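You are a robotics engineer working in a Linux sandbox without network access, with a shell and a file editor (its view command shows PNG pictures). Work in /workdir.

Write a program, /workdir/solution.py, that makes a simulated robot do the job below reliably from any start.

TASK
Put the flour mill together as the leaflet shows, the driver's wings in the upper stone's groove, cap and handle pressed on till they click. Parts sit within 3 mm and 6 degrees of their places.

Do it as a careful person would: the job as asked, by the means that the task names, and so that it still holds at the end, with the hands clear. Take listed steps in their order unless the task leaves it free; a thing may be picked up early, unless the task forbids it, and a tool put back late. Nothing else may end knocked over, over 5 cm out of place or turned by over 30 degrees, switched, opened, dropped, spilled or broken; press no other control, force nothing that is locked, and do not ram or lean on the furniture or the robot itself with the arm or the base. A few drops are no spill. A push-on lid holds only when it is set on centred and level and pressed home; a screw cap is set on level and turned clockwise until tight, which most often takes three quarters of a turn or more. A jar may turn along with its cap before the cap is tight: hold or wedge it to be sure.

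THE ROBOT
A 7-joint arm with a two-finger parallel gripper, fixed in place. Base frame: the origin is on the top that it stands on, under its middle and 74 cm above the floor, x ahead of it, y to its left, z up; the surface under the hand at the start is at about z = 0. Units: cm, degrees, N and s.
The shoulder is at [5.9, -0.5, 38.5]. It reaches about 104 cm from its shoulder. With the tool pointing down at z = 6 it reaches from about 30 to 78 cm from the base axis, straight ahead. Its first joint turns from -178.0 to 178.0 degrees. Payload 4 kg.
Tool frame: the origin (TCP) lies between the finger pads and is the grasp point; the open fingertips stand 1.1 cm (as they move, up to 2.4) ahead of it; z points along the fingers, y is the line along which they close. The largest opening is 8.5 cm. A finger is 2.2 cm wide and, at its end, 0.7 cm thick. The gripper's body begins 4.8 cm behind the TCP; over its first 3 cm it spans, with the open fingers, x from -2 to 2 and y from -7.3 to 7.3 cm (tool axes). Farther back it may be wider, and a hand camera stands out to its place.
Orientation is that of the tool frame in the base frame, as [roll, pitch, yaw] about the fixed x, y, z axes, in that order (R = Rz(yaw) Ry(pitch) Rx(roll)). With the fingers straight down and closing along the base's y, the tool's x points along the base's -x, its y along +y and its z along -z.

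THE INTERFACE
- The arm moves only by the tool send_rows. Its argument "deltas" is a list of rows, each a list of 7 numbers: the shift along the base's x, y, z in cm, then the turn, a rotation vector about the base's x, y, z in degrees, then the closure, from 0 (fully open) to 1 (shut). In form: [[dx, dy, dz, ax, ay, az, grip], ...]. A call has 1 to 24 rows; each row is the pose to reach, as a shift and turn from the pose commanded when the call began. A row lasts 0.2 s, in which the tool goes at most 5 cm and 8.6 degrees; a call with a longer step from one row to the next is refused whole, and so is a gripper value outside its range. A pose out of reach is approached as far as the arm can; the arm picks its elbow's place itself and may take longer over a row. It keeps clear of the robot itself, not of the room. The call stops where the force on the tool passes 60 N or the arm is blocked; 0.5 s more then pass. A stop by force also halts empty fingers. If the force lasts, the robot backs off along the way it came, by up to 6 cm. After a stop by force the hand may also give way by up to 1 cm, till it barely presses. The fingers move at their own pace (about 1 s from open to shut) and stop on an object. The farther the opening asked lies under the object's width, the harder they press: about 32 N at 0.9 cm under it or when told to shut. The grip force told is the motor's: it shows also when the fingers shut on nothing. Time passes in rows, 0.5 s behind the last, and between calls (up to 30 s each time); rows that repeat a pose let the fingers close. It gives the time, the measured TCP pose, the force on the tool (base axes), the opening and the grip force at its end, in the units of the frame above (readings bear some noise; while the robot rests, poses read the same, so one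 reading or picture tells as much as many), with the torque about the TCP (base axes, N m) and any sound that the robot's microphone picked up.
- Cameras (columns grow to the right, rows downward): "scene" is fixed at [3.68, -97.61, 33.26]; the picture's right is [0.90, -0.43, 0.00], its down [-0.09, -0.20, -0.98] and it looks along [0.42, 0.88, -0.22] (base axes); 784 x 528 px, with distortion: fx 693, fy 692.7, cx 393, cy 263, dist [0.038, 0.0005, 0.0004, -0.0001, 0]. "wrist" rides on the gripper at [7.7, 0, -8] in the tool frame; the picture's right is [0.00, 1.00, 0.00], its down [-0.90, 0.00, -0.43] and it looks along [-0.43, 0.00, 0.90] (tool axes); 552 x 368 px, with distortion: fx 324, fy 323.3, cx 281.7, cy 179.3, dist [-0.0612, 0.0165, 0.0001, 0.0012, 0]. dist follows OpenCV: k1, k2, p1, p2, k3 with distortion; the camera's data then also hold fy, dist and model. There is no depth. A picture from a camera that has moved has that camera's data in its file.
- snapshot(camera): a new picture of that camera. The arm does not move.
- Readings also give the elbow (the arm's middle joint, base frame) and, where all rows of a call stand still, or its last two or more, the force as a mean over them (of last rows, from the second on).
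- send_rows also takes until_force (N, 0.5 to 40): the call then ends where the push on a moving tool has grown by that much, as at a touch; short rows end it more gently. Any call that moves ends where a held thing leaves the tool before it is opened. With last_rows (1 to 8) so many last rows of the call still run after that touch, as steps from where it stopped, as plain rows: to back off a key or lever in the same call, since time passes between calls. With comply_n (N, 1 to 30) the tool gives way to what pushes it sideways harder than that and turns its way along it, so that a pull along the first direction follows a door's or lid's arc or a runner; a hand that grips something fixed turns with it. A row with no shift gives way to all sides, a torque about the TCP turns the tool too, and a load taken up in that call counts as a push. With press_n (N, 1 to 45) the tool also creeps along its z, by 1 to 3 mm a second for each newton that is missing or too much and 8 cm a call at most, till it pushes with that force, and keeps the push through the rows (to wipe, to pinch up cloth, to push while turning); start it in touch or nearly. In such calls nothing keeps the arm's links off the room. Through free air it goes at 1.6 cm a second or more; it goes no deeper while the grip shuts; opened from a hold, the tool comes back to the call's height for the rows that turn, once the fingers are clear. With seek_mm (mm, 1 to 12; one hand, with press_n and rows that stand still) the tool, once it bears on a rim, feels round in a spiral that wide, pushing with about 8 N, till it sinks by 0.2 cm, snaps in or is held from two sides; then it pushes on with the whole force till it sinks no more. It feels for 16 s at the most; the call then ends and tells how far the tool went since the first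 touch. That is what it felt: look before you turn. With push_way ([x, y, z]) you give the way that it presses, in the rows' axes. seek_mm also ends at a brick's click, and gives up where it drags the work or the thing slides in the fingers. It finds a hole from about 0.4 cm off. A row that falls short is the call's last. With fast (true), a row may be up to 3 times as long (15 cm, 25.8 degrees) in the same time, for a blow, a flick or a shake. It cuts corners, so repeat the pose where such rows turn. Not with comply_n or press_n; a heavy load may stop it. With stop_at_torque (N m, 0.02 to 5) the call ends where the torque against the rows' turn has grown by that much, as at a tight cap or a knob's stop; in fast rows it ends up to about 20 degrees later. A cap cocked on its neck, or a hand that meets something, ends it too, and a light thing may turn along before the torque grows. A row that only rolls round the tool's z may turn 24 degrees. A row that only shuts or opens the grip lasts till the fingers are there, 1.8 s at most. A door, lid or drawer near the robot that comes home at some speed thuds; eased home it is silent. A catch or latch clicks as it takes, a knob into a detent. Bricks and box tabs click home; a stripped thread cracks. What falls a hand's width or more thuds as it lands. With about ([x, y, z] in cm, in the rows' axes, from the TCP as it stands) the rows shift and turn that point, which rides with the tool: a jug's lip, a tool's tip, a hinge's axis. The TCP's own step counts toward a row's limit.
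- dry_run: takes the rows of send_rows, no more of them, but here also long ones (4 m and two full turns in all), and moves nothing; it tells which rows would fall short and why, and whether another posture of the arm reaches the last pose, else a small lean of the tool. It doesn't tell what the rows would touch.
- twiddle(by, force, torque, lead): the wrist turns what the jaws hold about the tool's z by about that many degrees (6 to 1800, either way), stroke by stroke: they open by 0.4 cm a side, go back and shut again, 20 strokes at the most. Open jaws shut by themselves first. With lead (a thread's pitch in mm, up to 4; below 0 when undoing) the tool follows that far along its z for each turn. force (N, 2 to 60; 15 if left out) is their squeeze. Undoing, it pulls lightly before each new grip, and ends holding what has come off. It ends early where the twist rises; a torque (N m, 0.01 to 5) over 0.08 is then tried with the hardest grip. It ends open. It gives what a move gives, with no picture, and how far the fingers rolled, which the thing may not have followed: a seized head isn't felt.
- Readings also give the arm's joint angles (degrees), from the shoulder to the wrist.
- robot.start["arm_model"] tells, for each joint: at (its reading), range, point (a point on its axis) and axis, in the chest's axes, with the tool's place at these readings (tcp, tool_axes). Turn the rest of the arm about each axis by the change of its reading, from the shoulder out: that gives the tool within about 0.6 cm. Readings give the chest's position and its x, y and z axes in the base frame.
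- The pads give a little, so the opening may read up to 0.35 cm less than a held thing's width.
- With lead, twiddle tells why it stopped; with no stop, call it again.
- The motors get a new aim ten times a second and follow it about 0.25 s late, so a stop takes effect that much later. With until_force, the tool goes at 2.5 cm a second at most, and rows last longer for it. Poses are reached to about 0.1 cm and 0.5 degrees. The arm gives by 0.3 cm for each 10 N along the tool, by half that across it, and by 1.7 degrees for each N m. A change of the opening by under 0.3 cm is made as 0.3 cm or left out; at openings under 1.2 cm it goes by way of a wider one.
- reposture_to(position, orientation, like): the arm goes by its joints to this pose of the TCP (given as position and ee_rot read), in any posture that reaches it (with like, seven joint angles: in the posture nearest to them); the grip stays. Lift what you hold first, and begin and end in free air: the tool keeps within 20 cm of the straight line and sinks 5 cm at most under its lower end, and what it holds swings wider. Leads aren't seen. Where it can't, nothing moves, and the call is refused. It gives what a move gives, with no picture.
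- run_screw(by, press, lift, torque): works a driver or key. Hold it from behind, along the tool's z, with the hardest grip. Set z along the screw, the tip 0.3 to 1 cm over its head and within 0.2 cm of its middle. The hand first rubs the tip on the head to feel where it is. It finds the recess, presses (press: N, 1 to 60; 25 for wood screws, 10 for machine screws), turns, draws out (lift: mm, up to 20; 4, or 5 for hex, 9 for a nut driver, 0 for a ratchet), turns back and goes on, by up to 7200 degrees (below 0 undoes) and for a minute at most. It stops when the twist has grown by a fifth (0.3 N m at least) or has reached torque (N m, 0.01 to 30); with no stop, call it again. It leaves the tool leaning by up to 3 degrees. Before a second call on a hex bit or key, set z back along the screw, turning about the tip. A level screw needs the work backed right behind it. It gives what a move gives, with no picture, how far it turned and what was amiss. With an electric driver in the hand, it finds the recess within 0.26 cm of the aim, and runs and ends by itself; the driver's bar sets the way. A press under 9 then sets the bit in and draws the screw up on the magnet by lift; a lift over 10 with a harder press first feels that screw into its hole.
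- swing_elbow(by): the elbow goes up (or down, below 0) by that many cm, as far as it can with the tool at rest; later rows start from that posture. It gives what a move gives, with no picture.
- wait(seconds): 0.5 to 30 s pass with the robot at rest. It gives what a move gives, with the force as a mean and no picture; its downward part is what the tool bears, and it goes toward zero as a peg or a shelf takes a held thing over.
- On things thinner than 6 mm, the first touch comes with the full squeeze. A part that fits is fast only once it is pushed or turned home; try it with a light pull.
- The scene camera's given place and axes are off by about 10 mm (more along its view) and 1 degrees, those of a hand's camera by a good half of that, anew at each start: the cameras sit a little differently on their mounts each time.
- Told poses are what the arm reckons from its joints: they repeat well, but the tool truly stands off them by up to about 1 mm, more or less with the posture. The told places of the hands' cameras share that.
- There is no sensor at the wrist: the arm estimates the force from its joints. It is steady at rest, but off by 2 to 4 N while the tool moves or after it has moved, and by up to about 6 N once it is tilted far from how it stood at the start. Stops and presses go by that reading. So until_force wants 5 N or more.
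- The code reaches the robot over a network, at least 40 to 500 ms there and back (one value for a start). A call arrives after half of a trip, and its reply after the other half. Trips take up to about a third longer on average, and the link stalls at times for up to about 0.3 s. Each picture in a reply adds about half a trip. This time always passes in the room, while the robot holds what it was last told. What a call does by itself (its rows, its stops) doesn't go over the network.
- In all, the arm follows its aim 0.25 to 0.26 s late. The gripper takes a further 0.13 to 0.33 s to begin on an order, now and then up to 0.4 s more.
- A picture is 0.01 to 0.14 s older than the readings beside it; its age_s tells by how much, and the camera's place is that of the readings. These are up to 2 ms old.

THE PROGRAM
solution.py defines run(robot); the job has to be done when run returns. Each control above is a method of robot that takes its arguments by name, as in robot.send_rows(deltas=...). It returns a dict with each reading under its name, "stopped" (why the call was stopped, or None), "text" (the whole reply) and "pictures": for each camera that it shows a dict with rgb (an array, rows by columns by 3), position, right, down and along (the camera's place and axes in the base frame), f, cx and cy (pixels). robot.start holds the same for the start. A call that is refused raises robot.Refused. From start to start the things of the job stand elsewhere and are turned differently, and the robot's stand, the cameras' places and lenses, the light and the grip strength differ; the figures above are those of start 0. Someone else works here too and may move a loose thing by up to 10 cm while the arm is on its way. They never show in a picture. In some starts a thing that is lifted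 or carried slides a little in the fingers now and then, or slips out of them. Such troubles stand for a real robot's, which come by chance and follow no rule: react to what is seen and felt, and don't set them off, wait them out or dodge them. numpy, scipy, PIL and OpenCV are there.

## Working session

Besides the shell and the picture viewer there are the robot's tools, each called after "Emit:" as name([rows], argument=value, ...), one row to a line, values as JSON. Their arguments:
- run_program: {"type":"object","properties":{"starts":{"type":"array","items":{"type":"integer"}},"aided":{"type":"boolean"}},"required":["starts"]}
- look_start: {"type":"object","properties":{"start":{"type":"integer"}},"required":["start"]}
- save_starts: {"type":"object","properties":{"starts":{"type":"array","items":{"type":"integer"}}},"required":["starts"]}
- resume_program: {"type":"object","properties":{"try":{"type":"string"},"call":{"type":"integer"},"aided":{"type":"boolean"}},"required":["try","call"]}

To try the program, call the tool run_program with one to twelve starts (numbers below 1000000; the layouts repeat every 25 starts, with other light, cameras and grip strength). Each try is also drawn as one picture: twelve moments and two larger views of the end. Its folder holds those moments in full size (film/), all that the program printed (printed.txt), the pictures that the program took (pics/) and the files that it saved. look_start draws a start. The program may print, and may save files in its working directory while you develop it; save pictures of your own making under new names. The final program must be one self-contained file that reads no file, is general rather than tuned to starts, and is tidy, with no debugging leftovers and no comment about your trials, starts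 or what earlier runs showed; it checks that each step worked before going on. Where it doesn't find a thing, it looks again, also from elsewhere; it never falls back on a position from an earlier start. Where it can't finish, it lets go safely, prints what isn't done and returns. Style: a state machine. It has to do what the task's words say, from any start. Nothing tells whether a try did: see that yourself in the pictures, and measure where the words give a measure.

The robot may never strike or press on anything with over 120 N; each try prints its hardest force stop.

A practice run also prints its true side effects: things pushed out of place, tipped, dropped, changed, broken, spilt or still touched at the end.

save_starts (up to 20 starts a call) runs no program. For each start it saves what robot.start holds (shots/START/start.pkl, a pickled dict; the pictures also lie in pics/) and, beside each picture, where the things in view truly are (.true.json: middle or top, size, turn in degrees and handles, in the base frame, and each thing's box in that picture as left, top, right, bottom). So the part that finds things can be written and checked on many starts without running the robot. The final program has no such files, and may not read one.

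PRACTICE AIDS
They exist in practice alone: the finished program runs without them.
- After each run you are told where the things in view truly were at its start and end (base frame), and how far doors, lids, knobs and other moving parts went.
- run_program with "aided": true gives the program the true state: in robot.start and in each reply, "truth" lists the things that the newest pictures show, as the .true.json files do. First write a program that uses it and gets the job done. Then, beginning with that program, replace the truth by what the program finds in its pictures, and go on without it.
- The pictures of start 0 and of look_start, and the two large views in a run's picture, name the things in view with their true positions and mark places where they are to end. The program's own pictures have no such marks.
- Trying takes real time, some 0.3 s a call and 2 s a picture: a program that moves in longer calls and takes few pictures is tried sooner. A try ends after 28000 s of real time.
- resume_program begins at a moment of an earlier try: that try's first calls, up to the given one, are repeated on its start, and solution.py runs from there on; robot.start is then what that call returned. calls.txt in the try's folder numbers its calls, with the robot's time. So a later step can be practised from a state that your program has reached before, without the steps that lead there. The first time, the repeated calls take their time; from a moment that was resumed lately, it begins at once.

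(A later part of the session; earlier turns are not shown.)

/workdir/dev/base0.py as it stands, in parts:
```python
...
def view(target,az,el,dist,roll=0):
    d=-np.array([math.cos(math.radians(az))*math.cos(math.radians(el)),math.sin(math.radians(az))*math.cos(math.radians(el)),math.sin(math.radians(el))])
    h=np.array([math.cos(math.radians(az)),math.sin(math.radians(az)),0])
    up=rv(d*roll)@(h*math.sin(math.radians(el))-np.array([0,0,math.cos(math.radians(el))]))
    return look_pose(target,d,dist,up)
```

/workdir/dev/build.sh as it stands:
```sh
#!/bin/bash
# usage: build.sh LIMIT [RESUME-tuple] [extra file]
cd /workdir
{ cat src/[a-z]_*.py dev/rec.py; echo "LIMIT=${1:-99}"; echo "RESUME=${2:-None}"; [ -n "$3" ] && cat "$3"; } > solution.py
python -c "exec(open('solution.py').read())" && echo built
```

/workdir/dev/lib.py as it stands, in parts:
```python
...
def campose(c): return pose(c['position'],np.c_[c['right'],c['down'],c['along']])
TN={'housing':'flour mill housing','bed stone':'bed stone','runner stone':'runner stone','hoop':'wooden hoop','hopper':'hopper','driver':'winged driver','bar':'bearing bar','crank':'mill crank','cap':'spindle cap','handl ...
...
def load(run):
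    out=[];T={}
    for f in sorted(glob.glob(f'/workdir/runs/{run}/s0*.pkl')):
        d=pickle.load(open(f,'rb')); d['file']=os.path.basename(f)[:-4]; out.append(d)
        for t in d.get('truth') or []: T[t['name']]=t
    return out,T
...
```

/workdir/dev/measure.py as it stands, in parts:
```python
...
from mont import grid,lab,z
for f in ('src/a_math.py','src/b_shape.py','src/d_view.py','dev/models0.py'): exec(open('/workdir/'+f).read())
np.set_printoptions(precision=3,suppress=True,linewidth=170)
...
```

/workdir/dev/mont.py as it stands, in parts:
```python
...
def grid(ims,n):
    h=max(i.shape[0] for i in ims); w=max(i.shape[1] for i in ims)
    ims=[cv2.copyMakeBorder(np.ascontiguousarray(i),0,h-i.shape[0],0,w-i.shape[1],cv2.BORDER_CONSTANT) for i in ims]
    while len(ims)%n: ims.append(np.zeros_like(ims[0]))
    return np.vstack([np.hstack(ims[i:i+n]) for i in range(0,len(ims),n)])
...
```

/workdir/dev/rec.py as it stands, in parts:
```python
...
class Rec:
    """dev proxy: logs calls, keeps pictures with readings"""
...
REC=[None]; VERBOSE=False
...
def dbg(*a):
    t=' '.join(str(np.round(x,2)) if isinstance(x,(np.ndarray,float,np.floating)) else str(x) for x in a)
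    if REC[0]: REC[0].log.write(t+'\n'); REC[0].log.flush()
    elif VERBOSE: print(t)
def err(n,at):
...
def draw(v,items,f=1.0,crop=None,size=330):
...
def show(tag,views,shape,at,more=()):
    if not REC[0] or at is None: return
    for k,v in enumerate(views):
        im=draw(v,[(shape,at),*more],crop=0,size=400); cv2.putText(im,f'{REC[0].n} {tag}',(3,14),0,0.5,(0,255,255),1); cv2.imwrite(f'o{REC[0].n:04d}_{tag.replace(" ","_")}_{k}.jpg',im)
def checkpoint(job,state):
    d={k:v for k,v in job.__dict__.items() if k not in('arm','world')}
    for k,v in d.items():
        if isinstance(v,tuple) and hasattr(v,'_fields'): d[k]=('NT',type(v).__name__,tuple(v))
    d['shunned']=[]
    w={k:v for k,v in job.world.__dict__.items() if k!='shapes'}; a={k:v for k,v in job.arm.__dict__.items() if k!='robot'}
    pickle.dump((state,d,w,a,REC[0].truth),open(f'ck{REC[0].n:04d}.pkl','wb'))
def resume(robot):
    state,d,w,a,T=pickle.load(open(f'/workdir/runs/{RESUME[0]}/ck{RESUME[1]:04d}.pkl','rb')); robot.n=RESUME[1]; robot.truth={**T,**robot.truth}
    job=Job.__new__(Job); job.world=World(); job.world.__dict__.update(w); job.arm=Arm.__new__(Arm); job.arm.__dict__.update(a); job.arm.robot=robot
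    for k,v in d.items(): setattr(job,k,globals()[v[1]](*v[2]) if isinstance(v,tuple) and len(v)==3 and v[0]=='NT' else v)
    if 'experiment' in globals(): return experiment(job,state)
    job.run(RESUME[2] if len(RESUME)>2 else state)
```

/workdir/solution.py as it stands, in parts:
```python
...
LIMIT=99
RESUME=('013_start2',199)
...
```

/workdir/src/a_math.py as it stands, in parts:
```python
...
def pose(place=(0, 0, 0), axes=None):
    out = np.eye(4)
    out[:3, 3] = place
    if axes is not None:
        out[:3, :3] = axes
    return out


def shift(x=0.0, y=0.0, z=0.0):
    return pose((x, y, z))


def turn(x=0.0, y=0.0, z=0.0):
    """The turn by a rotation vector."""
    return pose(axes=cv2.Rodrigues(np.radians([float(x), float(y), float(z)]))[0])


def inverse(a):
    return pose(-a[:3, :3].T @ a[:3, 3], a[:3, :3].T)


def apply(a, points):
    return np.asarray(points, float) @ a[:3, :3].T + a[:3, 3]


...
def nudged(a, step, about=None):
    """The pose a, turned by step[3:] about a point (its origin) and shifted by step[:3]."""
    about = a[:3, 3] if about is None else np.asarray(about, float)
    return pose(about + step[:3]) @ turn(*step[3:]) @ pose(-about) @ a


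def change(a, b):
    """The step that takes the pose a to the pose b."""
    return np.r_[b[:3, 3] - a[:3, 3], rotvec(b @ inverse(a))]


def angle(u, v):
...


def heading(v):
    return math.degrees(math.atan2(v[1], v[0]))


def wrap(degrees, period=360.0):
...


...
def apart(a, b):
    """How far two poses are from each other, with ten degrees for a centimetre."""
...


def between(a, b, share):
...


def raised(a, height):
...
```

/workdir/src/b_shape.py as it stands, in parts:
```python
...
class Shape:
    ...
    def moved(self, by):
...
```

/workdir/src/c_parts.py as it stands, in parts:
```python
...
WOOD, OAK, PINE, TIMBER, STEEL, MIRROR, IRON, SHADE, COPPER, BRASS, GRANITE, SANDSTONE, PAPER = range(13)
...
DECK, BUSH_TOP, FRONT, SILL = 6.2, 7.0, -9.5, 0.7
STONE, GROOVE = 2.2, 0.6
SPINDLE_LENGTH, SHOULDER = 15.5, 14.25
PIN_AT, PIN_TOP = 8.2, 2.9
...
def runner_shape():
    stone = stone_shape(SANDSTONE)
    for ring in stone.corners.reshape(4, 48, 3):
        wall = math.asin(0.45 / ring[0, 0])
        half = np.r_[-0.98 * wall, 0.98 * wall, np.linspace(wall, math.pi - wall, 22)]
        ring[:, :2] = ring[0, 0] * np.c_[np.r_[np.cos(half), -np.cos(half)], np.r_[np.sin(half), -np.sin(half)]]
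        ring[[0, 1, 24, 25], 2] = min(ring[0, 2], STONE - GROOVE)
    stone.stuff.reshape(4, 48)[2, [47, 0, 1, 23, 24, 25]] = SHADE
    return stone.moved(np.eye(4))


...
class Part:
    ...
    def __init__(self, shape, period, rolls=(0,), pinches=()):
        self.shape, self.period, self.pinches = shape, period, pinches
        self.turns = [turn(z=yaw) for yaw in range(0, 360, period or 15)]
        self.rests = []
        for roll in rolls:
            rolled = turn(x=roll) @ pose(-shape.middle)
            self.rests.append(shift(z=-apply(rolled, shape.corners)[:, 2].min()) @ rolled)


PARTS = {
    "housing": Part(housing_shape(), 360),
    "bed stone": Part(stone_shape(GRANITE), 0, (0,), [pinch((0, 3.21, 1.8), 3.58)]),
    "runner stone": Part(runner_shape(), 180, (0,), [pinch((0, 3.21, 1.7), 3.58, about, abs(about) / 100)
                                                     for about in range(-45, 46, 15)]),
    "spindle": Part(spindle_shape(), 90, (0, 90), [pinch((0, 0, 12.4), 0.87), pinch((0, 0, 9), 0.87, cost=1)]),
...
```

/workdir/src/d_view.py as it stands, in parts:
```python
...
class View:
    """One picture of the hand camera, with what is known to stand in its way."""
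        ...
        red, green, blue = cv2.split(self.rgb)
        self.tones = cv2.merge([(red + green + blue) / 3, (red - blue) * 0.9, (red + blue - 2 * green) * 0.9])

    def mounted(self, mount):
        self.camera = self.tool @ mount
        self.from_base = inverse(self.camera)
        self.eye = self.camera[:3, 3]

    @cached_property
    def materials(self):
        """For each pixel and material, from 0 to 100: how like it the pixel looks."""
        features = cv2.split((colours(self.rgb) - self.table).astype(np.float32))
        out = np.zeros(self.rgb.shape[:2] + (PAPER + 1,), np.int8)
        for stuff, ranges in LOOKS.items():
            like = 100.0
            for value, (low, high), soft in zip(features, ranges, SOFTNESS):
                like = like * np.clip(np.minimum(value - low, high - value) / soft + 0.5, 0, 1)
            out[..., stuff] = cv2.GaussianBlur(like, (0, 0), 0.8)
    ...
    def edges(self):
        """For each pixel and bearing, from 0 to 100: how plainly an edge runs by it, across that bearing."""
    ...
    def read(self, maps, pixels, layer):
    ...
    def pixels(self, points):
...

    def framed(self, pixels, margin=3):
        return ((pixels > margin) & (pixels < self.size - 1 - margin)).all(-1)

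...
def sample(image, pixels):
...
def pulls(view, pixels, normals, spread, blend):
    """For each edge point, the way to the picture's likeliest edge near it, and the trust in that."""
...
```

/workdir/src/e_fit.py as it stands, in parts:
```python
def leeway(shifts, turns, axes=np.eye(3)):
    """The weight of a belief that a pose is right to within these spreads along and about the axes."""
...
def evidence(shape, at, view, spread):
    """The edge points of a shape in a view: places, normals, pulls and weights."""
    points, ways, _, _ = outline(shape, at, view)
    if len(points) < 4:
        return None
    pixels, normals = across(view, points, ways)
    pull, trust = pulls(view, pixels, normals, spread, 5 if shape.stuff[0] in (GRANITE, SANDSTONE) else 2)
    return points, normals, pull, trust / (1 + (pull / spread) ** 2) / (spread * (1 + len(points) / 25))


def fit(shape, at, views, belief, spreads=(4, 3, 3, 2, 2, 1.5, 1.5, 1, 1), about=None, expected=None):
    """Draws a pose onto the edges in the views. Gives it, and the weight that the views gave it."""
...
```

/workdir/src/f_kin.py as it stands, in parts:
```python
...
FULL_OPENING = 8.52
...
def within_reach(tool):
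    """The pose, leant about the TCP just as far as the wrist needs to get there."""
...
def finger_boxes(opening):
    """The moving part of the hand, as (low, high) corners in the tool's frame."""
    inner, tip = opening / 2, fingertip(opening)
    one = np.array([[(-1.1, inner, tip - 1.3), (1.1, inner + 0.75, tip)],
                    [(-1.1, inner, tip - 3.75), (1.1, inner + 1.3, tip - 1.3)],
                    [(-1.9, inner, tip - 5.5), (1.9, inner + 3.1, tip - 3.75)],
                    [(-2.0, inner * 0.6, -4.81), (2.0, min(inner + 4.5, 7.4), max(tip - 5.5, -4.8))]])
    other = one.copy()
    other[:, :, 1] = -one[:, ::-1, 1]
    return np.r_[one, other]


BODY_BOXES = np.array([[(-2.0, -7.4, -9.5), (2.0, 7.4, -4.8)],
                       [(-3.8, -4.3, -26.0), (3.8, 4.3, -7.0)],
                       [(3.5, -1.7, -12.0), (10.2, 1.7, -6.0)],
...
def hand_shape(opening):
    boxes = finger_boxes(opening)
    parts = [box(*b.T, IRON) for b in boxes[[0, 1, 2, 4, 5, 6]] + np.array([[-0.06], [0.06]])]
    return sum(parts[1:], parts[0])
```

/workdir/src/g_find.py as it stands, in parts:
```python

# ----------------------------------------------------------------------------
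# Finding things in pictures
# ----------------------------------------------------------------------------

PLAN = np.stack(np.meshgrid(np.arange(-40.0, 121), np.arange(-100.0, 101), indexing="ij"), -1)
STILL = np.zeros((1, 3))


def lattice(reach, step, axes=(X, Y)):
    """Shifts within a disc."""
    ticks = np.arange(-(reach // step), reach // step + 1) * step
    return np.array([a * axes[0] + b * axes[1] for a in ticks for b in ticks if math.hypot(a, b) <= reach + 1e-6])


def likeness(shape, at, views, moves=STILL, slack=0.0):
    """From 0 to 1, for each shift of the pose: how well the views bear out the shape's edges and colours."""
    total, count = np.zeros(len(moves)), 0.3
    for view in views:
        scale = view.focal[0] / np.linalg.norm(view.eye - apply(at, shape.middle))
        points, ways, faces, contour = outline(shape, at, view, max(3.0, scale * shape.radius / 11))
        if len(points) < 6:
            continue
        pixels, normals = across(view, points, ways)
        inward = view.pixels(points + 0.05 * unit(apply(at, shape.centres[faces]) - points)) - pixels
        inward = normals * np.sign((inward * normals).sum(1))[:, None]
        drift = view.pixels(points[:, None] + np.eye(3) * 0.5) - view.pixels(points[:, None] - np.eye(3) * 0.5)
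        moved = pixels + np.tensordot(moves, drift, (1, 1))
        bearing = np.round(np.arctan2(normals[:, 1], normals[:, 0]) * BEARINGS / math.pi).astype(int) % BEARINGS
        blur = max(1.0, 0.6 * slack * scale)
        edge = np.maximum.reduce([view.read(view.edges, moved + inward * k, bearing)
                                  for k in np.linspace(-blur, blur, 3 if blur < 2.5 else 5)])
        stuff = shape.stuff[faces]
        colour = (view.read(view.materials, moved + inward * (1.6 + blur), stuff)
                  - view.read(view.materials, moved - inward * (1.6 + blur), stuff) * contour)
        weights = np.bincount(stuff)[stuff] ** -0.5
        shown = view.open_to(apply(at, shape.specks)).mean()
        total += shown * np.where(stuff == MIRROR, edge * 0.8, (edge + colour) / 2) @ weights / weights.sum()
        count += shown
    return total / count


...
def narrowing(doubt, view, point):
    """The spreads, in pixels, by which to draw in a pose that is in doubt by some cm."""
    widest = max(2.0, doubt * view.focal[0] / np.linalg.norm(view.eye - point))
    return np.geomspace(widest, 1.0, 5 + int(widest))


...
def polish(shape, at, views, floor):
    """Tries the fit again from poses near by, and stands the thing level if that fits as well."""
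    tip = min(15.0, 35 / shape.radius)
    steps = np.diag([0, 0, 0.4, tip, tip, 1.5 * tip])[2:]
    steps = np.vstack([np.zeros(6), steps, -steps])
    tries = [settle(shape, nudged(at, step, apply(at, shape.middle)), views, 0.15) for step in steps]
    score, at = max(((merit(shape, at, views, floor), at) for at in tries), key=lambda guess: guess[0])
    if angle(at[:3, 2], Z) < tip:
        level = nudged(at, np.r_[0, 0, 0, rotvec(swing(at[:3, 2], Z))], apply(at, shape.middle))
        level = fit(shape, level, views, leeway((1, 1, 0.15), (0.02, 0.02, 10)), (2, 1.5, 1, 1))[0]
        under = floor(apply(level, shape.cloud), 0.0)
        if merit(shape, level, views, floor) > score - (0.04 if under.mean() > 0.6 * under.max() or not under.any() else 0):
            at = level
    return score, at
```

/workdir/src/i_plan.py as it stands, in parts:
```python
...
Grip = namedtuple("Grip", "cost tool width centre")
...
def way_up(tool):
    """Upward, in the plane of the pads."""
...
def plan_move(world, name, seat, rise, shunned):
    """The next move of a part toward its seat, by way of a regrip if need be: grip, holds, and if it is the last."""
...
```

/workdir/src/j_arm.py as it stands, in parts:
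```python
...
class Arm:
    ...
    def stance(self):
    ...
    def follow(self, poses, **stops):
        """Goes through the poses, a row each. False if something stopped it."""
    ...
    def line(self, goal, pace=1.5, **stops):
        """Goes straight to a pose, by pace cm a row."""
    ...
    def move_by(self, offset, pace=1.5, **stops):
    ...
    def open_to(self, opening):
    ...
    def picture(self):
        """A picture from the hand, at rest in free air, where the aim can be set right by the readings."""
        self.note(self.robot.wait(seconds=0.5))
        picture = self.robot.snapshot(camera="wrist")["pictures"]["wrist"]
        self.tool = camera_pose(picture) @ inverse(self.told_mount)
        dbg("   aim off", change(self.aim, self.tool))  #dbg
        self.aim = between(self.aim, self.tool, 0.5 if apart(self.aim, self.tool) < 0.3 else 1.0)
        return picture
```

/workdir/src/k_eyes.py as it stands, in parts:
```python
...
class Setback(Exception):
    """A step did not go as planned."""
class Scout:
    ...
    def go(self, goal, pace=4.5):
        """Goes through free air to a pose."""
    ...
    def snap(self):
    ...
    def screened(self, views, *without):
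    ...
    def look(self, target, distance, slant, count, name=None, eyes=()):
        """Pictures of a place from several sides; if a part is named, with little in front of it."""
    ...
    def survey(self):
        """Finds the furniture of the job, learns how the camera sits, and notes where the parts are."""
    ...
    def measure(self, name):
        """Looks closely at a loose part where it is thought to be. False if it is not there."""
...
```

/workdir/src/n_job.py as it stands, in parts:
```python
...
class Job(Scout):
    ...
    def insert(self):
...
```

```bash
cd /workdir
python - <<'E'
p='src/f_kin.py'; s=open(p).read()
s=s.replace('''                    [(-2.0, inner * 0.6, -4.81), (2.0, min(inner + 4.5, 7.4), max(tip - 5.5, -4.8))]])''',
'''                    [(-1.95, inner * 0.6, -6.5), (1.95, min(inner + 2.6, 5.5), max(tip - 5.5, -4.8))],
                    [(-1.25, inner, -5.9), (1.25, min(inner + 4.2, 7.4), max(tip - 5.5, -4.8))]])''')
s=s.replace('''BODY_BOXES = np.array([[(-2.0, -7.4, -9.5), (2.0, 7.4, -4.8)],
''','''BODY_BOXES = np.array([[(-1.15, -3.8, -7.0), (1.15, 3.8, -4.85)],
                       [(-1.25, -7.4, -9.5), (1.25, 7.4, -5.85)],
                       [(-2.0, -4.5, -9.5), (2.0, 4.5, -6.2)],
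''')
s=s.replace('boxes[[0, 1, 2, 4, 5, 6]]','boxes[[0, 1, 2, 5, 6, 7]]')
open(p,'w').write(s)
p='src/e_fit.py'; s=open(p).read()
s=s.replace('''    pull, trust = pulls(view, pixels, normals, spread, 5 if shape.stuff[0] in (GRANITE, SANDSTONE) else 2)
''','''    speckle = max(5, round(0.35 * view.scale(points[0]))) if shape.stuff[0] in (GRANITE, SANDSTONE) else 2
    pull, trust = pulls(view, pixels, normals, spread, speckle)
''')
open(p,'w').write(s)
p='src/d_view.py'; s=open(p).read()
s=s.replace('''    def framed(self''','''    def scale(self, point):
        """Pixels to the centimetre at a point."""
        return self.focal[0] / np.linalg.norm(self.eye - point)

    def framed(self''')
s=s.replace('''    @cached_property
    def materials''','''    def taken_from(self, tool):
        """The same picture as if the hand had stood elsewhere, which is true of what it holds."""
        twin = copy.copy(self)
        twin.edges, twin.materials, twin.tool = self.edges, self.materials, tool
        twin.mounted(inverse(self.tool) @ self.camera)
        twin.screens = [(self.hand[0], tool)]
        return twin

    @cached_property
    def materials''')
open(p,'w').write(s)
p='src/a_math.py'; s=open(p).read(); s='import copy\n'+s; open(p,'w').write(s)
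p='src/g_find.py'; s=open(p).read()
s=s.replace("scale = view.focal[0] / np.linalg.norm(view.eye - apply(at, shape.middle))","scale = view.scale(apply(at, shape.middle))")
s=s.replace("doubt * view.focal[0] / np.linalg.norm(view.eye - point))","doubt * view.scale(point))")
s+='''

def find_held(part, at, grip, views):
    """The pose of a part that was last known at a pose between the pads, and may have slid down or swung in them."""
    shape, tool, pinched = part.shape, views[-1].tool, apply(at, grip.centre)
    down = -way_up(tool)
    hub = np.array([0, 0, grip.centre[2]]) if part.ring else grip.centre
    moves, guesses = lattice(0.36, 0.12, (tool[:3, 0], tool[:3, 2])), []
    tip = min(6.0, 20 / shape.radius)
    for drop, swung in product(np.arange(0, 3.1 if shape.radius > 7.5 else 1.6, 0.5), np.arange(-3, 4)):
        guess = nudged(at, np.r_[down * drop, tool[:3, 1] * tip * swung], pinched)
        scores = likeness(shape, guess, views, moves, 0.08) - 0.03 * np.linalg.norm(moves, axis=1)
        guesses.append((scores.max() - 0.005 * abs(swung), pose(moves[scores.argmax()]) @ guess))
    spreads = narrowing(0.15, views[-1], pinched)
    own_axis = np.outer(np.r_[0, 0, 0, at[:3, 2]], np.r_[0, 0, 0, at[:3, 2]]) * 0.96 * part.ring
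    firm, loose = (leeway(*doubts, tool) - own_axis for doubts in (((0.07, 0.04, 0.07), 1), ((0.15, 0.04, 0.15), 1)))
    yaws = [turn(z=yaw) for yaw in ((0, -5, 5) if part.ring and part.period else (0,))]
    tries = [(0.04, fit(shape, at @ yaw, views, firm, spreads, hub)[0]) for yaw in yaws]
    tries += [(0.0, fit(shape, guess @ yaw, views, loose, spreads, hub)[0])
              for _, guess in sorted(guesses, key=lambda guess: -guess[0])[:4] for yaw in yaws]
    scores = [likeness(shape, guess, views)[0] + bonus for bonus, guess in tries]
    dbg("   held scores", np.array(scores))  #dbg
    return max(scores), tries[int(np.argmax(scores))][1]
'''
open(p,'w').write(s)
p='src/c_parts.py'; s=open(p).read()
s=s.replace('''        self.turns = [turn''','''        self.ring = period != 90 and shape.stuff[0] in (GRANITE, SANDSTONE)
        self.turns = [turn''')
open(p,'w').write(s)
E
cat > dev/t12.py <<'E'
import sys; sys.path.insert(0,'dev')
exec(open('dev/lib.py').read())
class R: pass
def state(run,n):
    ck=max(int(f[-8:-4]) for f in glob.glob(f'runs/{run}/ck*') if int(f[-8:-4])<n)
    return pickle.load(open(f'runs/{run}/ck{ck:04d}.pkl','rb'))
def V(run,n):
    st,d,w,a,T=state(run,n)
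    D=pickle.load(open(f'runs/{run}/s{n:04d}.pkl','rb')); c=D['pictures']['wrist']; v=View(c,campose(c)@inverse(a['told_mount']),d['mount'],d['table']); v.hand=(hand_shape(D['grip_width']),v.tool); v.screens=[v.hand]; v.truth={t['name']:t for t in D.get('truth') or []}; return v
def terr(name,at,v):
    t=v.truth.get(TN[name]); c=apply(at,PARTS[name].shape.middle)
    return 'no truth' if not t else f"{(c-t['centre']).round(2)} y{wrap(heading(at[:,0])-t['yaw'],PARTS[name].period or 1):.1f} tilt {angle(at[:3,2],Z):.1f}/{t['tilt']}"
if __name__=='__main__':
    ims=[]
    for run,ns in (('011_start0',(98,104)),('011_start0',(143,149)),('011_start0',(149,)),('013_start2',(101,)),('013_start2',(144,)),('013_start2',(183,))):
        st,d,w,a,T=state(run,ns[-1]); name=d['held']; grip=Grip(*d['grip'][2]); vs=[V(run,n) for n in ns]; last=vs[-1]
        vs=[v.taken_from(last.tool) for v in vs]; at0=last.tool@inverse(grip.tool); t=time.time()
        sc,at=find_held(PARTS[name],at0,grip,vs); print(run,name,round(sc,2),terr(name,at0,last),'->',terr(name,at,last),round(time.time()-t,1))
        ims.append(draw(vs[-1],[(PARTS[name].shape,at)],crop=0,size=500))
    cv2.imwrite('tmp/m.png',grid(ims,3))
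E
python dev/t12.py
```

```text
   held scores [0.59 0.53 0.54 0.52 0.47]
011_start0 bed stone 0.59 [-0.12  0.04  0.3 ] y-0.1 tilt 1.0/1 -> [-0.07  0.07  0.23] y-0.3 tilt 0.4/1 0.9
   held scores [0.48 0.44 0.49 0.44 0.4  0.45 0.39 0.36 0.45 0.45 0.35 0.44 0.43 0.4  0.46]
011_start0 runner stone 0.49 [-0.07  0.05  0.03] y-4.3 tilt 3.5/4 -> [-0.06  0.04  0.04] y0.4 tilt 3.8/4 3.3
   held scores [0.43 0.38 0.42 0.39 0.34 0.38 0.39 0.32 0.4  0.32 0.3  0.35 0.35 0.3  0.28]
011_start0 runner stone 0.43 [-0.07  0.05  0.03] y-4.3 tilt 3.5/4 -> [-0.06  0.04  0.04] y-2.8 tilt 3.7/4 1.7
   held scores [0.51 0.47 0.41 0.42 0.37]
013_start2 bed stone 0.51 [0.13 0.   0.15] y-0.3 tilt 0.3/0 -> [0.07 0.05 0.22] y-0.0 tilt 0.4/0 0.5
   held scores [0.44 0.4  0.36 0.45 0.42 0.45 0.45 0.42 0.45 0.39 0.36 0.32 0.39 0.36 0.33]
013_start2 runner stone 0.45 [ 0.11 -0.02  0.45] y-2.6 tilt 0.1/0 -> [0.16 0.07 0.18] y-0.0 tilt 0.3/0 1.7
   held scores [0.29 0.31 0.34 0.29 0.31]
013_start2 spindle 0.34 [0.11 0.13 1.67] y0.0 tilt 0.2/0 -> [-0.28 -0.34 -0.17] y0.0 tilt 7.4/0 0.2
```

View /workdir/tmp/m.png

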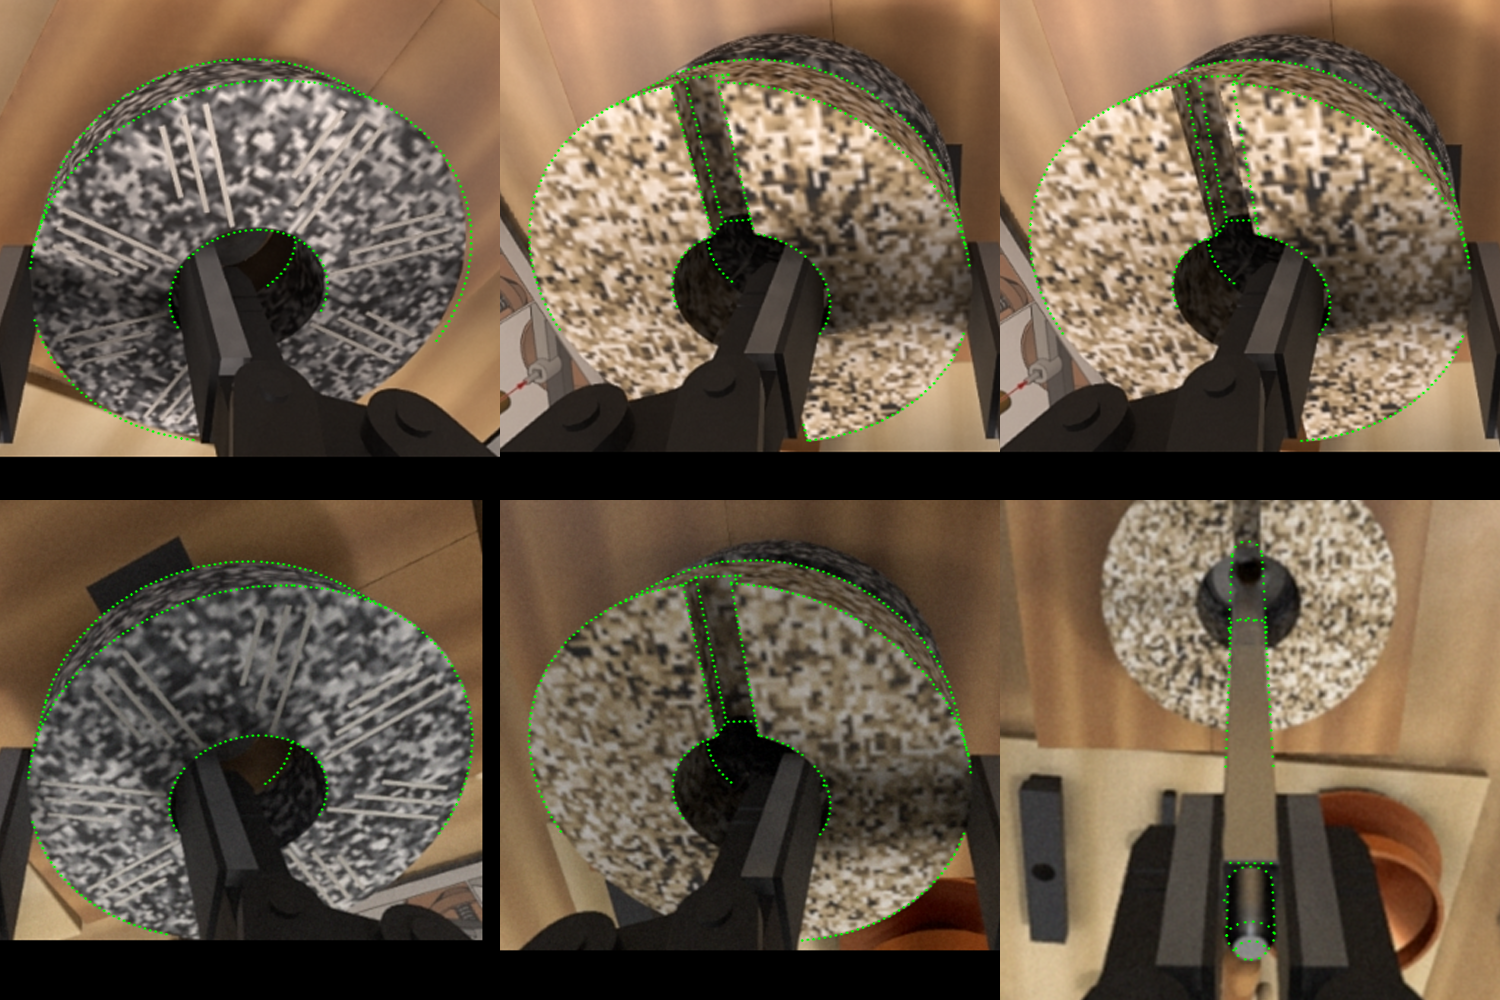

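```bash
cd /workdir && python - <<'E'
p='src/c_parts.py'; s=open(p).read()
s=s.replace('''        self.ring = period != 90 and shape.stuff[0] in (GRANITE, SANDSTONE)
''',''); open(p,'w').write(s)
p='src/g_find.py'; s=open(p).read()
s=s[:s.index('def find_held')]+'''def best_turn(shape, at, views, span, about=STILL[0]):
    """The pose, turned about its own axis by up to span degrees to where it matches best."""
    turned = [(nudged(at, np.r_[0, 0, 0, at[:3, 2] * yaw], apply(at, about)), yaw) for yaw in np.linspace(-span, span, 13)]
    return max(turned, key=lambda guess: likeness(shape, guess[0], views)[0] - 0.015 * abs(guess[1]) / span)[0]


def find_held(part, at, grip, views):
    """The likeness and pose of a part that was at a pose between the pads, and may have slid down or swung."""
    shape, tool, pinched = part.shape, views[-1].tool, apply(at, grip.centre)
    hub = grip.centre - grip.tool[:3, 1] * (grip.centre @ grip.tool[:3, 1])
    moves, guesses = lattice(0.36, 0.12, (tool[:3, 0], tool[:3, 2])), []
    for drop, swung in product(np.arange(0, 3.1 if shape.radius > 7.5 else 1.6, 0.5), range(-3, 4)):
        tipped = tool[:3, 1] * swung * min(6.0, 20 / shape.radius)
        guess = nudged(at, np.r_[-way_up(tool) * drop, tipped], pinched)
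        scores = likeness(shape, guess, views, moves, 0.08) - 0.03 * np.linalg.norm(moves, axis=1)
        odd = 0.02 * abs(swung)
        guesses.append((scores.max() - odd, odd + 0.02, 0.15, pose(moves[scores.argmax()]) @ guess))
    tries = []
    for _, odd, doubt, guess in [(0, 0, 0.07, at)] + sorted(guesses, key=lambda guess: -guess[0])[:4]:
        belief = leeway((doubt, 0.04, doubt), 1, tool)
        guess = fit(shape, guess, views, belief, narrowing(0.15, views[-1], pinched), hub)[0]
        if part.period:
            guess = fit(shape, best_turn(shape, guess, views, 6, hub), views, belief, (2, 1.5, 1, 1), hub)[0]
        tries.append((likeness(shape, guess, views)[0] - odd, guess))
    dbg("   held scores", np.array([t[0] for t in tries]))  #dbg
    return max(tries, key=lambda guess: guess[0])
'''
open(p,'w').write(s)
E
python dev/t12.py
```

```text
   held scores [0.54 0.51 0.51 0.48 0.42]
011_start0 bed stone 0.54 [-0.12  0.04  0.3 ] y-0.1 tilt 1.0/1 -> [-0.07  0.07  0.23] y-0.1 tilt 0.4/1 0.9
   held scores [0.45 0.43 0.42 0.44 0.38]
011_start0 runner stone 0.45 [-0.07  0.05  0.03] y-4.3 tilt 3.5/4 -> [-0.06  0.04  0.05] y0.4 tilt 3.8/4 1.7
   held scores [0.39 0.37 0.31 0.36 0.3 ]
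011_start0 runner stone 0.39 [-0.07  0.05  0.03] y-4.3 tilt 3.5/4 -> [-0.05  0.04  0.05] y-2.9 tilt 3.7/4 0.8
   held scores [0.48 0.46 0.37 0.38 0.32]
013_start2 bed stone 0.48 [0.13 0.   0.15] y-0.3 tilt 0.3/0 -> [0.07 0.05 0.22] y-0.4 tilt 0.4/0 0.5
   held scores [0.4  0.42 0.42 0.34 0.35]
013_start2 runner stone 0.42 [ 0.11 -0.02  0.45] y-2.6 tilt 0.1/0 -> [0.16 0.07 0.19] y-0.1 tilt 0.3/0 0.9
   held scores [0.26 0.34 0.33 0.27 0.29]
013_start2 spindle 0.34 [0.11 0.13 1.67] y0.0 tilt 0.2/0 -> [ 0.16  0.19 -0.03] y-3.0 tilt 0.5/0 0.3
```

```bash
cd /workdir && python - <<'E'
p='src/c_parts.py'; s=open(p).read()
s=s.replace('''    return stone.moved(np.eye(4))
''','''    stone.marks &= (stone.stuff[stone.sides] != SHADE).any(1)
    return stone.moved(np.eye(4))
'''); open(p,'w').write(s)
E
python dev/t12.py | grep -v scores
```

```text
011_start0 bed stone 0.54 [-0.12  0.04  0.3 ] y-0.1 tilt 1.0/1 -> [-0.07  0.07  0.23] y-0.1 tilt 0.4/1 1.0
011_start0 runner stone 0.45 [-0.07  0.05  0.03] y-4.3 tilt 3.5/4 -> [-0.06  0.04  0.05] y0.4 tilt 3.8/4 2.2
011_start0 runner stone 0.37 [-0.07  0.05  0.03] y-4.3 tilt 3.5/4 -> [-0.05  0.04  0.05] y-3.1 tilt 3.7/4 1.0
013_start2 bed stone 0.48 [0.13 0.   0.15] y-0.3 tilt 0.3/0 -> [0.07 0.05 0.22] y-0.4 tilt 0.4/0 0.6
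013_start2 runner stone 0.42 [ 0.11 -0.02  0.45] y-2.6 tilt 0.1/0 -> [0.16 0.07 0.19] y-0.1 tilt 0.3/0 1.2
013_start2 spindle 0.34 [0.11 0.13 1.67] y0.0 tilt 0.2/0 -> [ 0.16  0.19 -0.03] y-3.0 tilt 0.5/0 0.4
```

```bash
cd /workdir && cat > tmp/a.py <<'E'
import sys; sys.path.insert(0,'dev')
exec(open('dev/t12.py').read().split("if __name__")[0])
run,n='011_start0',149
st,d,w,a,T=state(run,n); name=d['held']; grip=Grip(*d['grip'][2]); v=V(run,n); at0=v.tool@inverse(grip.tool); sh=PARTS[name].shape
for y in range(-2,9):
    at=at0@turn(z=y); b=fit(sh,at,[v],leeway(0.07,(1,1,5)),(2,1.5,1,1),np.array([0,0,1.7]))[0]
    print(y,likeness(sh,at,[v]).round(3),round(heading((inverse(at0)@b)[:,0]),1),likeness(sh,b,[v]).round(3))
im=draw(v,[(sh,at0@turn(z=4.5))],f=2)[:560,:700]
m=cv2.resize(np.dstack([v.materials[...,SHADE],v.materials[...,SANDSTONE],v.edges.max(2)]).astype(np.uint8)*2,None,fx=2,fy=2)[:560,:700]
cv2.imwrite('tmp/m.png',np.hstack([im,m]))
E
python tmp/a.py
```

```text
-2 [0.36] -1.8 [0.36]
-1 [0.35] -0.4 [0.35]
0 [0.35] 0.5 [0.37]
1 [0.37] 1.4 [0.38]
2 [0.36] 2.1 [0.36]
3 [0.36] 4.7 [0.39]
4 [0.37] 4.7 [0.38]
5 [0.37] 4.7 [0.39]
6 [0.32] 4.7 [0.39]
7 [0.29] 7.6 [0.32]
8 [0.31] 8.3 [0.32]
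```

View /workdir/tmp/m.png

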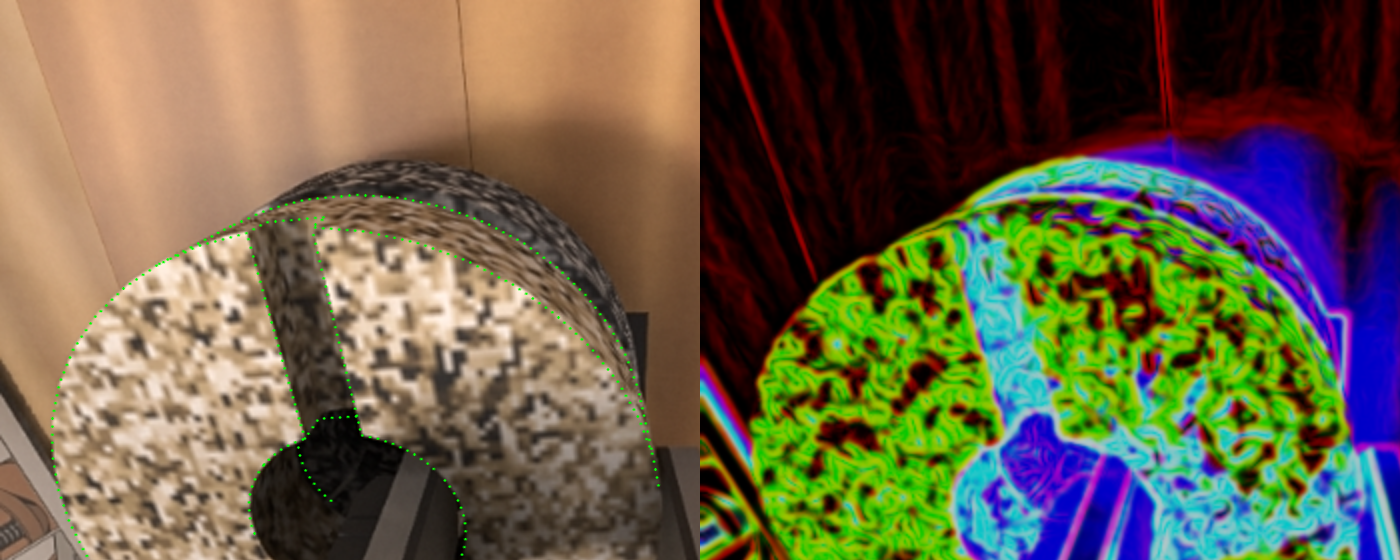

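```bash
cd /workdir && python - <<'E'
p='src/g_find.py'; s=open(p).read()
a=s.index('def best_turn'); b=s.index('def find_held')
s=s[:a]+'''def groove_darkness(at, views):
    """How much darker the runner stone looks in its groove than beside it."""
    radii, sides = np.r_[np.linspace(2.1, 4.8, 15), np.linspace(-4.8, -2.1, 15)], np.linspace(-0.75, 0.75, 16)
    points = apply(at, [[(x, y, STONE) for y in sides] for x in radii])
    signs, total = np.where(np.abs(sides) > 0.46, 1 / 6, -1 / 10), 0.0
    for view in views:
        seen = view.open_to(points.reshape(-1, 3)).reshape(points.shape[:2]).all(1)
        total += (np.log(sample(view.tones, view.pixels(points))[..., 0] + 8) @ signs)[seen].sum()
    return total / (len(radii) * len(views))


def best_turn(shape, at, views, span, about=STILL[0]):
    """The pose, turned about its own axis by up to span degrees to where it matches best."""
    def match(yaw):
        turned = nudged(at, np.r_[0, 0, 0, at[:3, 2] * yaw], apply(at, about))
        score = groove_darkness(turned, views) if shape.stuff[0] == SANDSTONE else likeness(shape, turned, views)[0]
        return score - 0.015 * abs(yaw) / span, turned

    return max(map(match, np.linspace(-span, span, 13)), key=lambda guess: guess[0])[1]


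'''+s[b:]
s=s.replace('''    steps = np.diag([0, 0, 0.4, tip, tip, 1.5 * tip])[2:]
''','''    at = best_turn(shape, at, views, 12, shape.middle)
    steps = np.diag([0, 0, 0.4, tip, tip, 0])[2:5]
''')
open(p,'w').write(s)

p='src/n_job.py'
open(p,'w').write('''

# ----------------------------------------------------------------------------
# The job, as a state machine
# ----------------------------------------------------------------------------

# seat: the part's pose in the mill's frame. entry: how far above the seat it first meets anything.
# guide: the part that it has to line up with there. bed: the part that it lines up with in the end.
Step = namedtuple("Step", "name seat entry guide bed")
SPINDLE_FOOT = 4.0
SPINDLE_TIP = SPINDLE_FOOT + SPINDLE_LENGTH


def threaded(name, height, guide, bed):
    return Step(name, shift(z=height), SPINDLE_TIP - height, guide, bed)


STEPS = [
    Step("bed stone", shift(z=DECK), BUSH_TOP - DECK, "housing", "housing"),
    Step("runner stone", shift(z=DECK + STONE), 0.0, "housing", "housing"),
    Step("spindle", shift(z=SPINDLE_FOOT), DECK + 2 * STONE - SPINDLE_FOOT, "housing", "housing"),
    threaded("driver", 9.8, "spindle", "runner stone"),
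    threaded("spring", 12.2, "spindle", "driver"),
    threaded("hoop", DECK, "housing", "housing"),
    threaded("hopper", 11.0, "hoop", "hoop"),
    threaded("bar", 14.9, "spindle", "hopper"),
    threaded("crank", 16.6, "spindle", "bar"),
    threaded("cap", 18.2, "spindle", "spindle"),
    Step("handle", shift(PIN_AT, 0, 17.4), PIN_TOP - 0.8, "crank", "crank"),
    Step("drawer", shift(0, FRONT, SILL), 0.0, "housing", "housing"),
]
HOVER, SLIDE = 1.3, 2.0
TOUCH = 7.0


class Job(Scout):
    def __init__(self, robot):
        super().__init__(robot)
        self.done = []
        self.tries = 0
        self.shunned = []
        self.grip = self.source = self.target = None
        self.last_move = True
        self.turned = np.eye(4)

    @property
    def step(self):
        return STEPS[len(self.done)]

    def run(self, state="start"):
        while state != "end":
            dbg("==", state, self.step.name if len(self.done) < len(STEPS) else ""); checkpoint(self, state)  #dbg
            state = getattr(self, state)()

    def mill_frame(self, name):
        """The mill's frame as a seated part has it: moved to that part's axis at its top, and turned with it."""
        housing, part = self.world.at["housing"], PARTS[name]
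        local = inverse(housing) @ self.world.at[name]
        top = apply(local, (0, 0, part.shape.corners[:, 2].max()))
        return housing @ shift(*top[:2]) @ turn(z=wrap(heading(local[:3, 0]), part.period) if part.period else 0)

    def track(self, height):
        """The pose of the part on its way down, at a height over its seat."""
        step = self.step
        high = step.entry - 1.9
        low = max(high - 1.5, 0.3 * high)
        share = np.interp(height, (low, high), (0, 1)) if high > 0 else 1
        frame = between(self.mill_frame(step.bed), self.mill_frame(step.guide), share)
        return raised(frame @ step.seat @ self.turned, height)

    def height(self):
        """How far the held part is over its seat."""
        return (self.arm.tool @ self.in_hand)[2, 3] - self.track(0)[2, 3]

    def start(self):
        self.survey()
        return "locate"

    def locate(self):
        if len(self.done) >= LIMIT: return "end"  #dbg
        if not self.measure(self.step.name):
            raise Setback("not there")
        return "plan"

    def plan(self):
        seat = self.world.at["housing"] @ self.step.seat
        move = plan_move(self.world, self.step.name, seat, self.step.entry + HOVER, self.shunned)
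        if move is None:
            raise Setback("no grip will do")
        self.grip, self.source, self.target, self.last_move = move
        self.turned = inverse(seat) @ self.target.at
        dbg("plan", self.grip.cost, self.grip.tool[:3, 3], self.source.cost, stance(self.source.tool), self.source.opening, self.target.cost, stance(self.target.tool), self.target.opening, self.last_move)  #dbg
        return "pick"

    def pick(self):
        name, arm, grip = self.step.name, self.arm, self.grip
        shape, at = PARTS[name].shape, self.source.at
        up = way_up(self.source.tool)
        self.go(within_reach(pose(up * 5) @ self.source.tool))
        arm.open_to(self.source.opening)
        views = self.screened([self.snap()], name)
        at = fit(shape, at, views, leeway((0.1, 0.1, 0.04), (0.3, 0.3, 1)), (3, 2, 1.5, 1, 1))[0]
        dbg("before pick", likeness(shape, at, views), change(self.source.at, at)); show("pick", views, shape, at)  #dbg
        if likeness(shape, at, views)[0] < 0.25:
            raise Setback("it has moved")
        tool = at @ grip.tool
        arm.line(pose(up * 2.5) @ tool, 1.0)
        if not arm.line(tool, 0.4, until_force=9):
            raise Setback("the fingers met something")
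        arm.open_to(0)
        off = apply(inverse(arm.tool), tool[:3, 3])
        self.held, self.in_hand = name, shift(off[0], 0, off[2]) @ inverse(grip.tool)
        dbg("gripped", arm.opening, grip.width, off)  #dbg
        arm.move_by(up * 6, 0.6)
        return "carry"

    def see_held(self, earlier=()):
        """Finds how the part sits between the pads, from a new picture and earlier ones. Gives the picture."""
        part, view = PARTS[self.held], self.snap()
        views = [each.taken_from(view.tool) for each in [*earlier, view]]
        score, at = find_held(part, view.tool @ self.in_hand, self.grip, views)
        dbg("held", score, change(view.tool @ self.in_hand @ pose(self.grip.centre), at @ pose(self.grip.centre)), err(self.held, at)); show("held", views[-1:], part.shape, at)  #dbg
        self.in_hand = inverse(view.tool) @ at
        return view

    def see_guide(self, views):
        """Sets the place of the guide right, by the pictures that also show the held part."""
        name, world = self.step.guide, self.world
        shape, before = PARTS[name].shape, world.at[name]
        if name == "spindle":
            self.see_spindle(views, 0.3)
        else:
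            belief = leeway((0.08, 0.08, 0.02), (0.05, 0.05, 0.3))
            world.at[name] = fit(shape, before, self.screened(views, name), belief, (3, 2, 1.5, 1, 1))[0]
        dbg("guide", likeness(shape, world.at[name], views), change(before @ shift(z=shape.corners[:, 2].max()), world.at[name] @ shift(z=shape.corners[:, 2].max())), err(name, world.at[name])); show("guide", views[-1:], shape, world.at[name])  #dbg

    def see_spindle(self, views, lean):
        """Finds how the seated spindle leans and is turned."""
        shape, at = PARTS["spindle"].shape, self.world.at["spindle"]
        views, belief = self.screened(views, "spindle"), leeway((0.02, 0.02, 0.03), (lean, lean, 3 * lean))
        starts = [nudged(at, np.r_[0, 0, 0, step]) for step in lattice(1.5 * lean, 1.0)]
        fits = [fit(shape, start, views, belief, (3, 2, 1.5, 1, 1), STILL[0], at)[0] for start in starts]
        self.world.at["spindle"] = max(fits, key=lambda at: likeness(shape, at, views)[0])

    def carry(self):
        self.go(within_reach(self.track(self.step.entry + HOVER + SLIDE) @ inverse(self.in_hand)), 3.0)
        return "align"

    def align(self):
        views = [self.see_held()]
        for _ in range(3):
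            self.arm.line(self.track(self.step.entry + HOVER) @ inverse(self.in_hand), 0.5)
            before = self.in_hand
            views = [views[-1], self.see_held(views[-1:])]
            if apart(before, self.in_hand) < 0.3:
                break
        self.see_guide(views)
        self.arm.line(self.track(self.step.entry + 0.6) @ inverse(self.in_hand), 0.3)
        return "insert"

    def descend(self, down_to, aside=np.zeros(6)):
        """Lowers the held part along its track till it touches. False if it did."""
        heights = np.linspace(self.height(), down_to, 2 + int(abs(self.height() - down_to) / 0.14))[1:]
        free = self.arm.follow([nudged(self.track(h), aside) @ inverse(self.in_hand) for h in heights], until_force=TOUCH)
        dbg("  descend", free, self.height(), aside, self.arm.force, self.arm.clicks)  #dbg
        return free

    def insert(self):
        aside = np.zeros(6)
        self.descend(-1.0)
        for k in range(1, 40):
            caught = self.height()
            if caught < 0.3:
                break
            spin = 2.4 * k
            aside = np.r_[np.array([math.cos(spin), math.sin(spin)]) * 0.04 * math.sqrt(k), 0, 0, 0, (0, 2, -2)[k % 3]]
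            self.arm.move_by((0, 0, 0.4), 0.4)
            self.arm.line(nudged(self.track(caught + 0.35), aside) @ inverse(self.in_hand), 0.4)
            if self.descend(caught - 0.8, aside):
                self.descend(-1.0)
        return "release"

    def release(self):
        arm, name = self.arm, self.held
        self.world.at[name] = arm.tool @ self.in_hand
        arm.open_to(self.target.opening)
        self.held = None
        arm.move_by(way_up(arm.tool) * max(5.0, self.step.entry + 1.0), 0.8)
        arm.open_to(FULL_OPENING)
        return "check"

    def check(self):
        name, world = self.step.name, self.world
        shape = PARTS[name].shape
        centre = apply(world.at[name], shape.middle)
        if "spindle" in self.done + [name] and name != "drawer":
            centre = (centre + apply(world.at["spindle"], (0, 0, SPINDLE_LENGTH))) / 2
        views = self.look(centre, 22, 38, 3, name)
        if name == "spindle":
            world.at[name] = self.track(0)
        else:
            world.at[name] = fit(shape, world.at[name], self.screened(views, name), leeway(0.3, 3))[0]
        if "spindle" in self.done + [name]:
            self.see_spindle(views, 1.0)
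            dbg("spindle", change(np.eye(4), inverse(world.at["housing"]) @ world.at["spindle"]), err("spindle", world.at["spindle"]))  #dbg
        at = world.at[name]
        dbg("check", likeness(shape, at, self.screened(views, name)), change(np.eye(4), inverse(world.at["housing"]) @ at), err(name, at)); show("check", views, shape, at, [(PARTS["spindle"].shape, world.at["spindle"])])  #dbg
        self.done.append(name)
        return "locate"


def run(robot):
    robot = REC[0] = Rec(robot)  #dbg
    if RESUME: return resume(robot)  #dbg
    Job(robot).run()
''')
p='src/j_arm.py'; s=open(p).read()
s=s.replace('''        dbg("   aim off", change(self.aim, self.tool))  #dbg\n''',''); open(p,'w').write(s)
p='src/g_find.py'; s=open(p).read()
s=s.replace('''    dbg("   held scores", np.array([t[0] for t in tries]))  #dbg\n''',''); open(p,'w').write(s)
E
python dev/t12.py
cat > dev/ex7.py <<'E'

def experiment(job,state):
    job.turned=np.eye(4); job.world.at['spindle']=job.world.at['housing']@shift(z=4.0); job.done.pop(); job.run('check')
E
cat > dev/lg.sh <<'E'
#!/bin/bash
# usage: lg.sh RUN [pattern-from] : short log
f=$(ls -d /workdir/runs/$1*|head -1)/log.txt
sed -n "/${2:-.}/,\$p" $f | grep -v '^  \[' | grep -v '^go' | grep -v '^== \(carry\|align\|release\|check\|pick\|plan\)' | sed 's/  */ /g; s/\[ /[/g; s/ \]/]/g' | cut -c1-170
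E
chmod +x dev/lg.sh; dev/build.sh 4 "('013_start2',199)" dev/ex7.py
```

```text
011_start0 bed stone 0.54 [-0.12  0.04  0.3 ] y-0.1 tilt 1.0/1 -> [-0.07  0.07  0.23] y-0.1 tilt 0.4/1 1.0
011_start0 runner stone 0.45 [-0.07  0.05  0.03] y-4.3 tilt 3.5/4 -> [-0.06  0.04  0.05] y0.4 tilt 3.8/4 1.5
011_start0 runner stone 0.39 [-0.07  0.05  0.03] y-4.3 tilt 3.5/4 -> [-0.06  0.04  0.05] y0.3 tilt 3.7/4 0.8
013_start2 bed stone 0.48 [0.13 0.   0.15] y-0.3 tilt 0.3/0 -> [0.07 0.05 0.22] y-0.4 tilt 0.4/0 0.5
013_start2 runner stone 0.42 [ 0.11 -0.02  0.45] y-2.6 tilt 0.1/0 -> [0.16 0.07 0.19] y-0.1 tilt 0.3/0 0.9
013_start2 spindle 0.34 [0.11 0.13 1.67] y0.0 tilt 0.2/0 -> [ 0.16  0.19 -0.03] y-3.0 tilt 0.5/0 0.3
built
```

Emit:
resume_program(try="013_start2", call=199, aided=true)

```text
start 2: the program ran to its end; ended at 598 s after 73 calls; force stops 0; side effects: none; picture: runs/015_start2/film.png
truly, at the start (base frame, cm): flour mill housing middle [53.6, -11.7, 3.5], turned 49.0 degrees; bed stone middle [48.0, -32.6, 2.1], turned -168.0 degrees; runner stone middle [29.7, -42.8, 2.1], turned -53.0 degrees; wooden hoop middle [16.5, -22.4, 3.4], turned -32.0 degrees; flour drawer middle [36.0, -20.3, 2.9], turned 37.0 degrees; spindle middle [67.5, 19.4, 8.8], turned 45.0 degrees; winged driver middle [67.5, -0.4, 2.2], turned 45.0 degrees; short spring middle [78.1, 6.0, 2.6], turned 117.0 degrees; hopper middle [60.8, 7.8, 3.3], turned 45.0 degrees; bearing bar middle [73.8, -4.0, 1.9], turned 45.0 degrees; mill crank middle [81.1, 11.6, 2.5], turned 147.0 degrees; crank handle middle [71.2, 10.2, 2.2], turned 46.0 degrees; spindle cap middle [87.5, 4.8, 2.0], turned 24.0 degrees; millstone board middle [33.9, -29.9, 0.5], turned 37.0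 degrees; flour mill leaflet middle [34.0, 11.5, 13.3], turned 43.0 degrees; hopper board middle [71.1, 7.4, 1.9], turned 45.0 degrees
truly, at the end (base frame, cm): flour mill housing middle [53.6, -11.7, 3.5], turned 49.0 degrees; bed stone middle [52.7, -11.0, 7.3], turned 59.0 degrees; runner stone middle [52.7, -10.9, 9.5], turned -128.0 degrees; wooden hoop middle [16.5, -22.4, 3.4], turned -32.0 degrees; flour drawer middle [36.0, -20.3, 2.9], turned 37.0 degrees; spindle middle [52.7, -10.9, 11.8], turned -39.0 degrees; winged driver middle [52.7, -10.9, 11.0], turned 52.0 degrees; short spring middle [78.1, 6.0, 2.6], turned 117.0 degrees; hopper middle [60.8, 7.8, 3.3], turned 45.0 degrees; bearing bar middle [73.8, -4.0, 1.9], turned 45.0 degrees; mill crank middle [81.1, 11.6, 2.5], turned 147.0 degrees; crank handle middle [71.0, 10.4, 2.2], turned 111.0 degrees; spindle cap middle [87.5, 4.8, 2.0], turned 24.0 degrees; millstone board middle [33.9, -29.9, 0.5], turned 37.0 degrees; flour mill leaflet middle [34.0, 11.5, 13.3], turned 43.0 degrees; hopper board middle [71.1, 7.4, 1.9], turned 45.0 degrees
```

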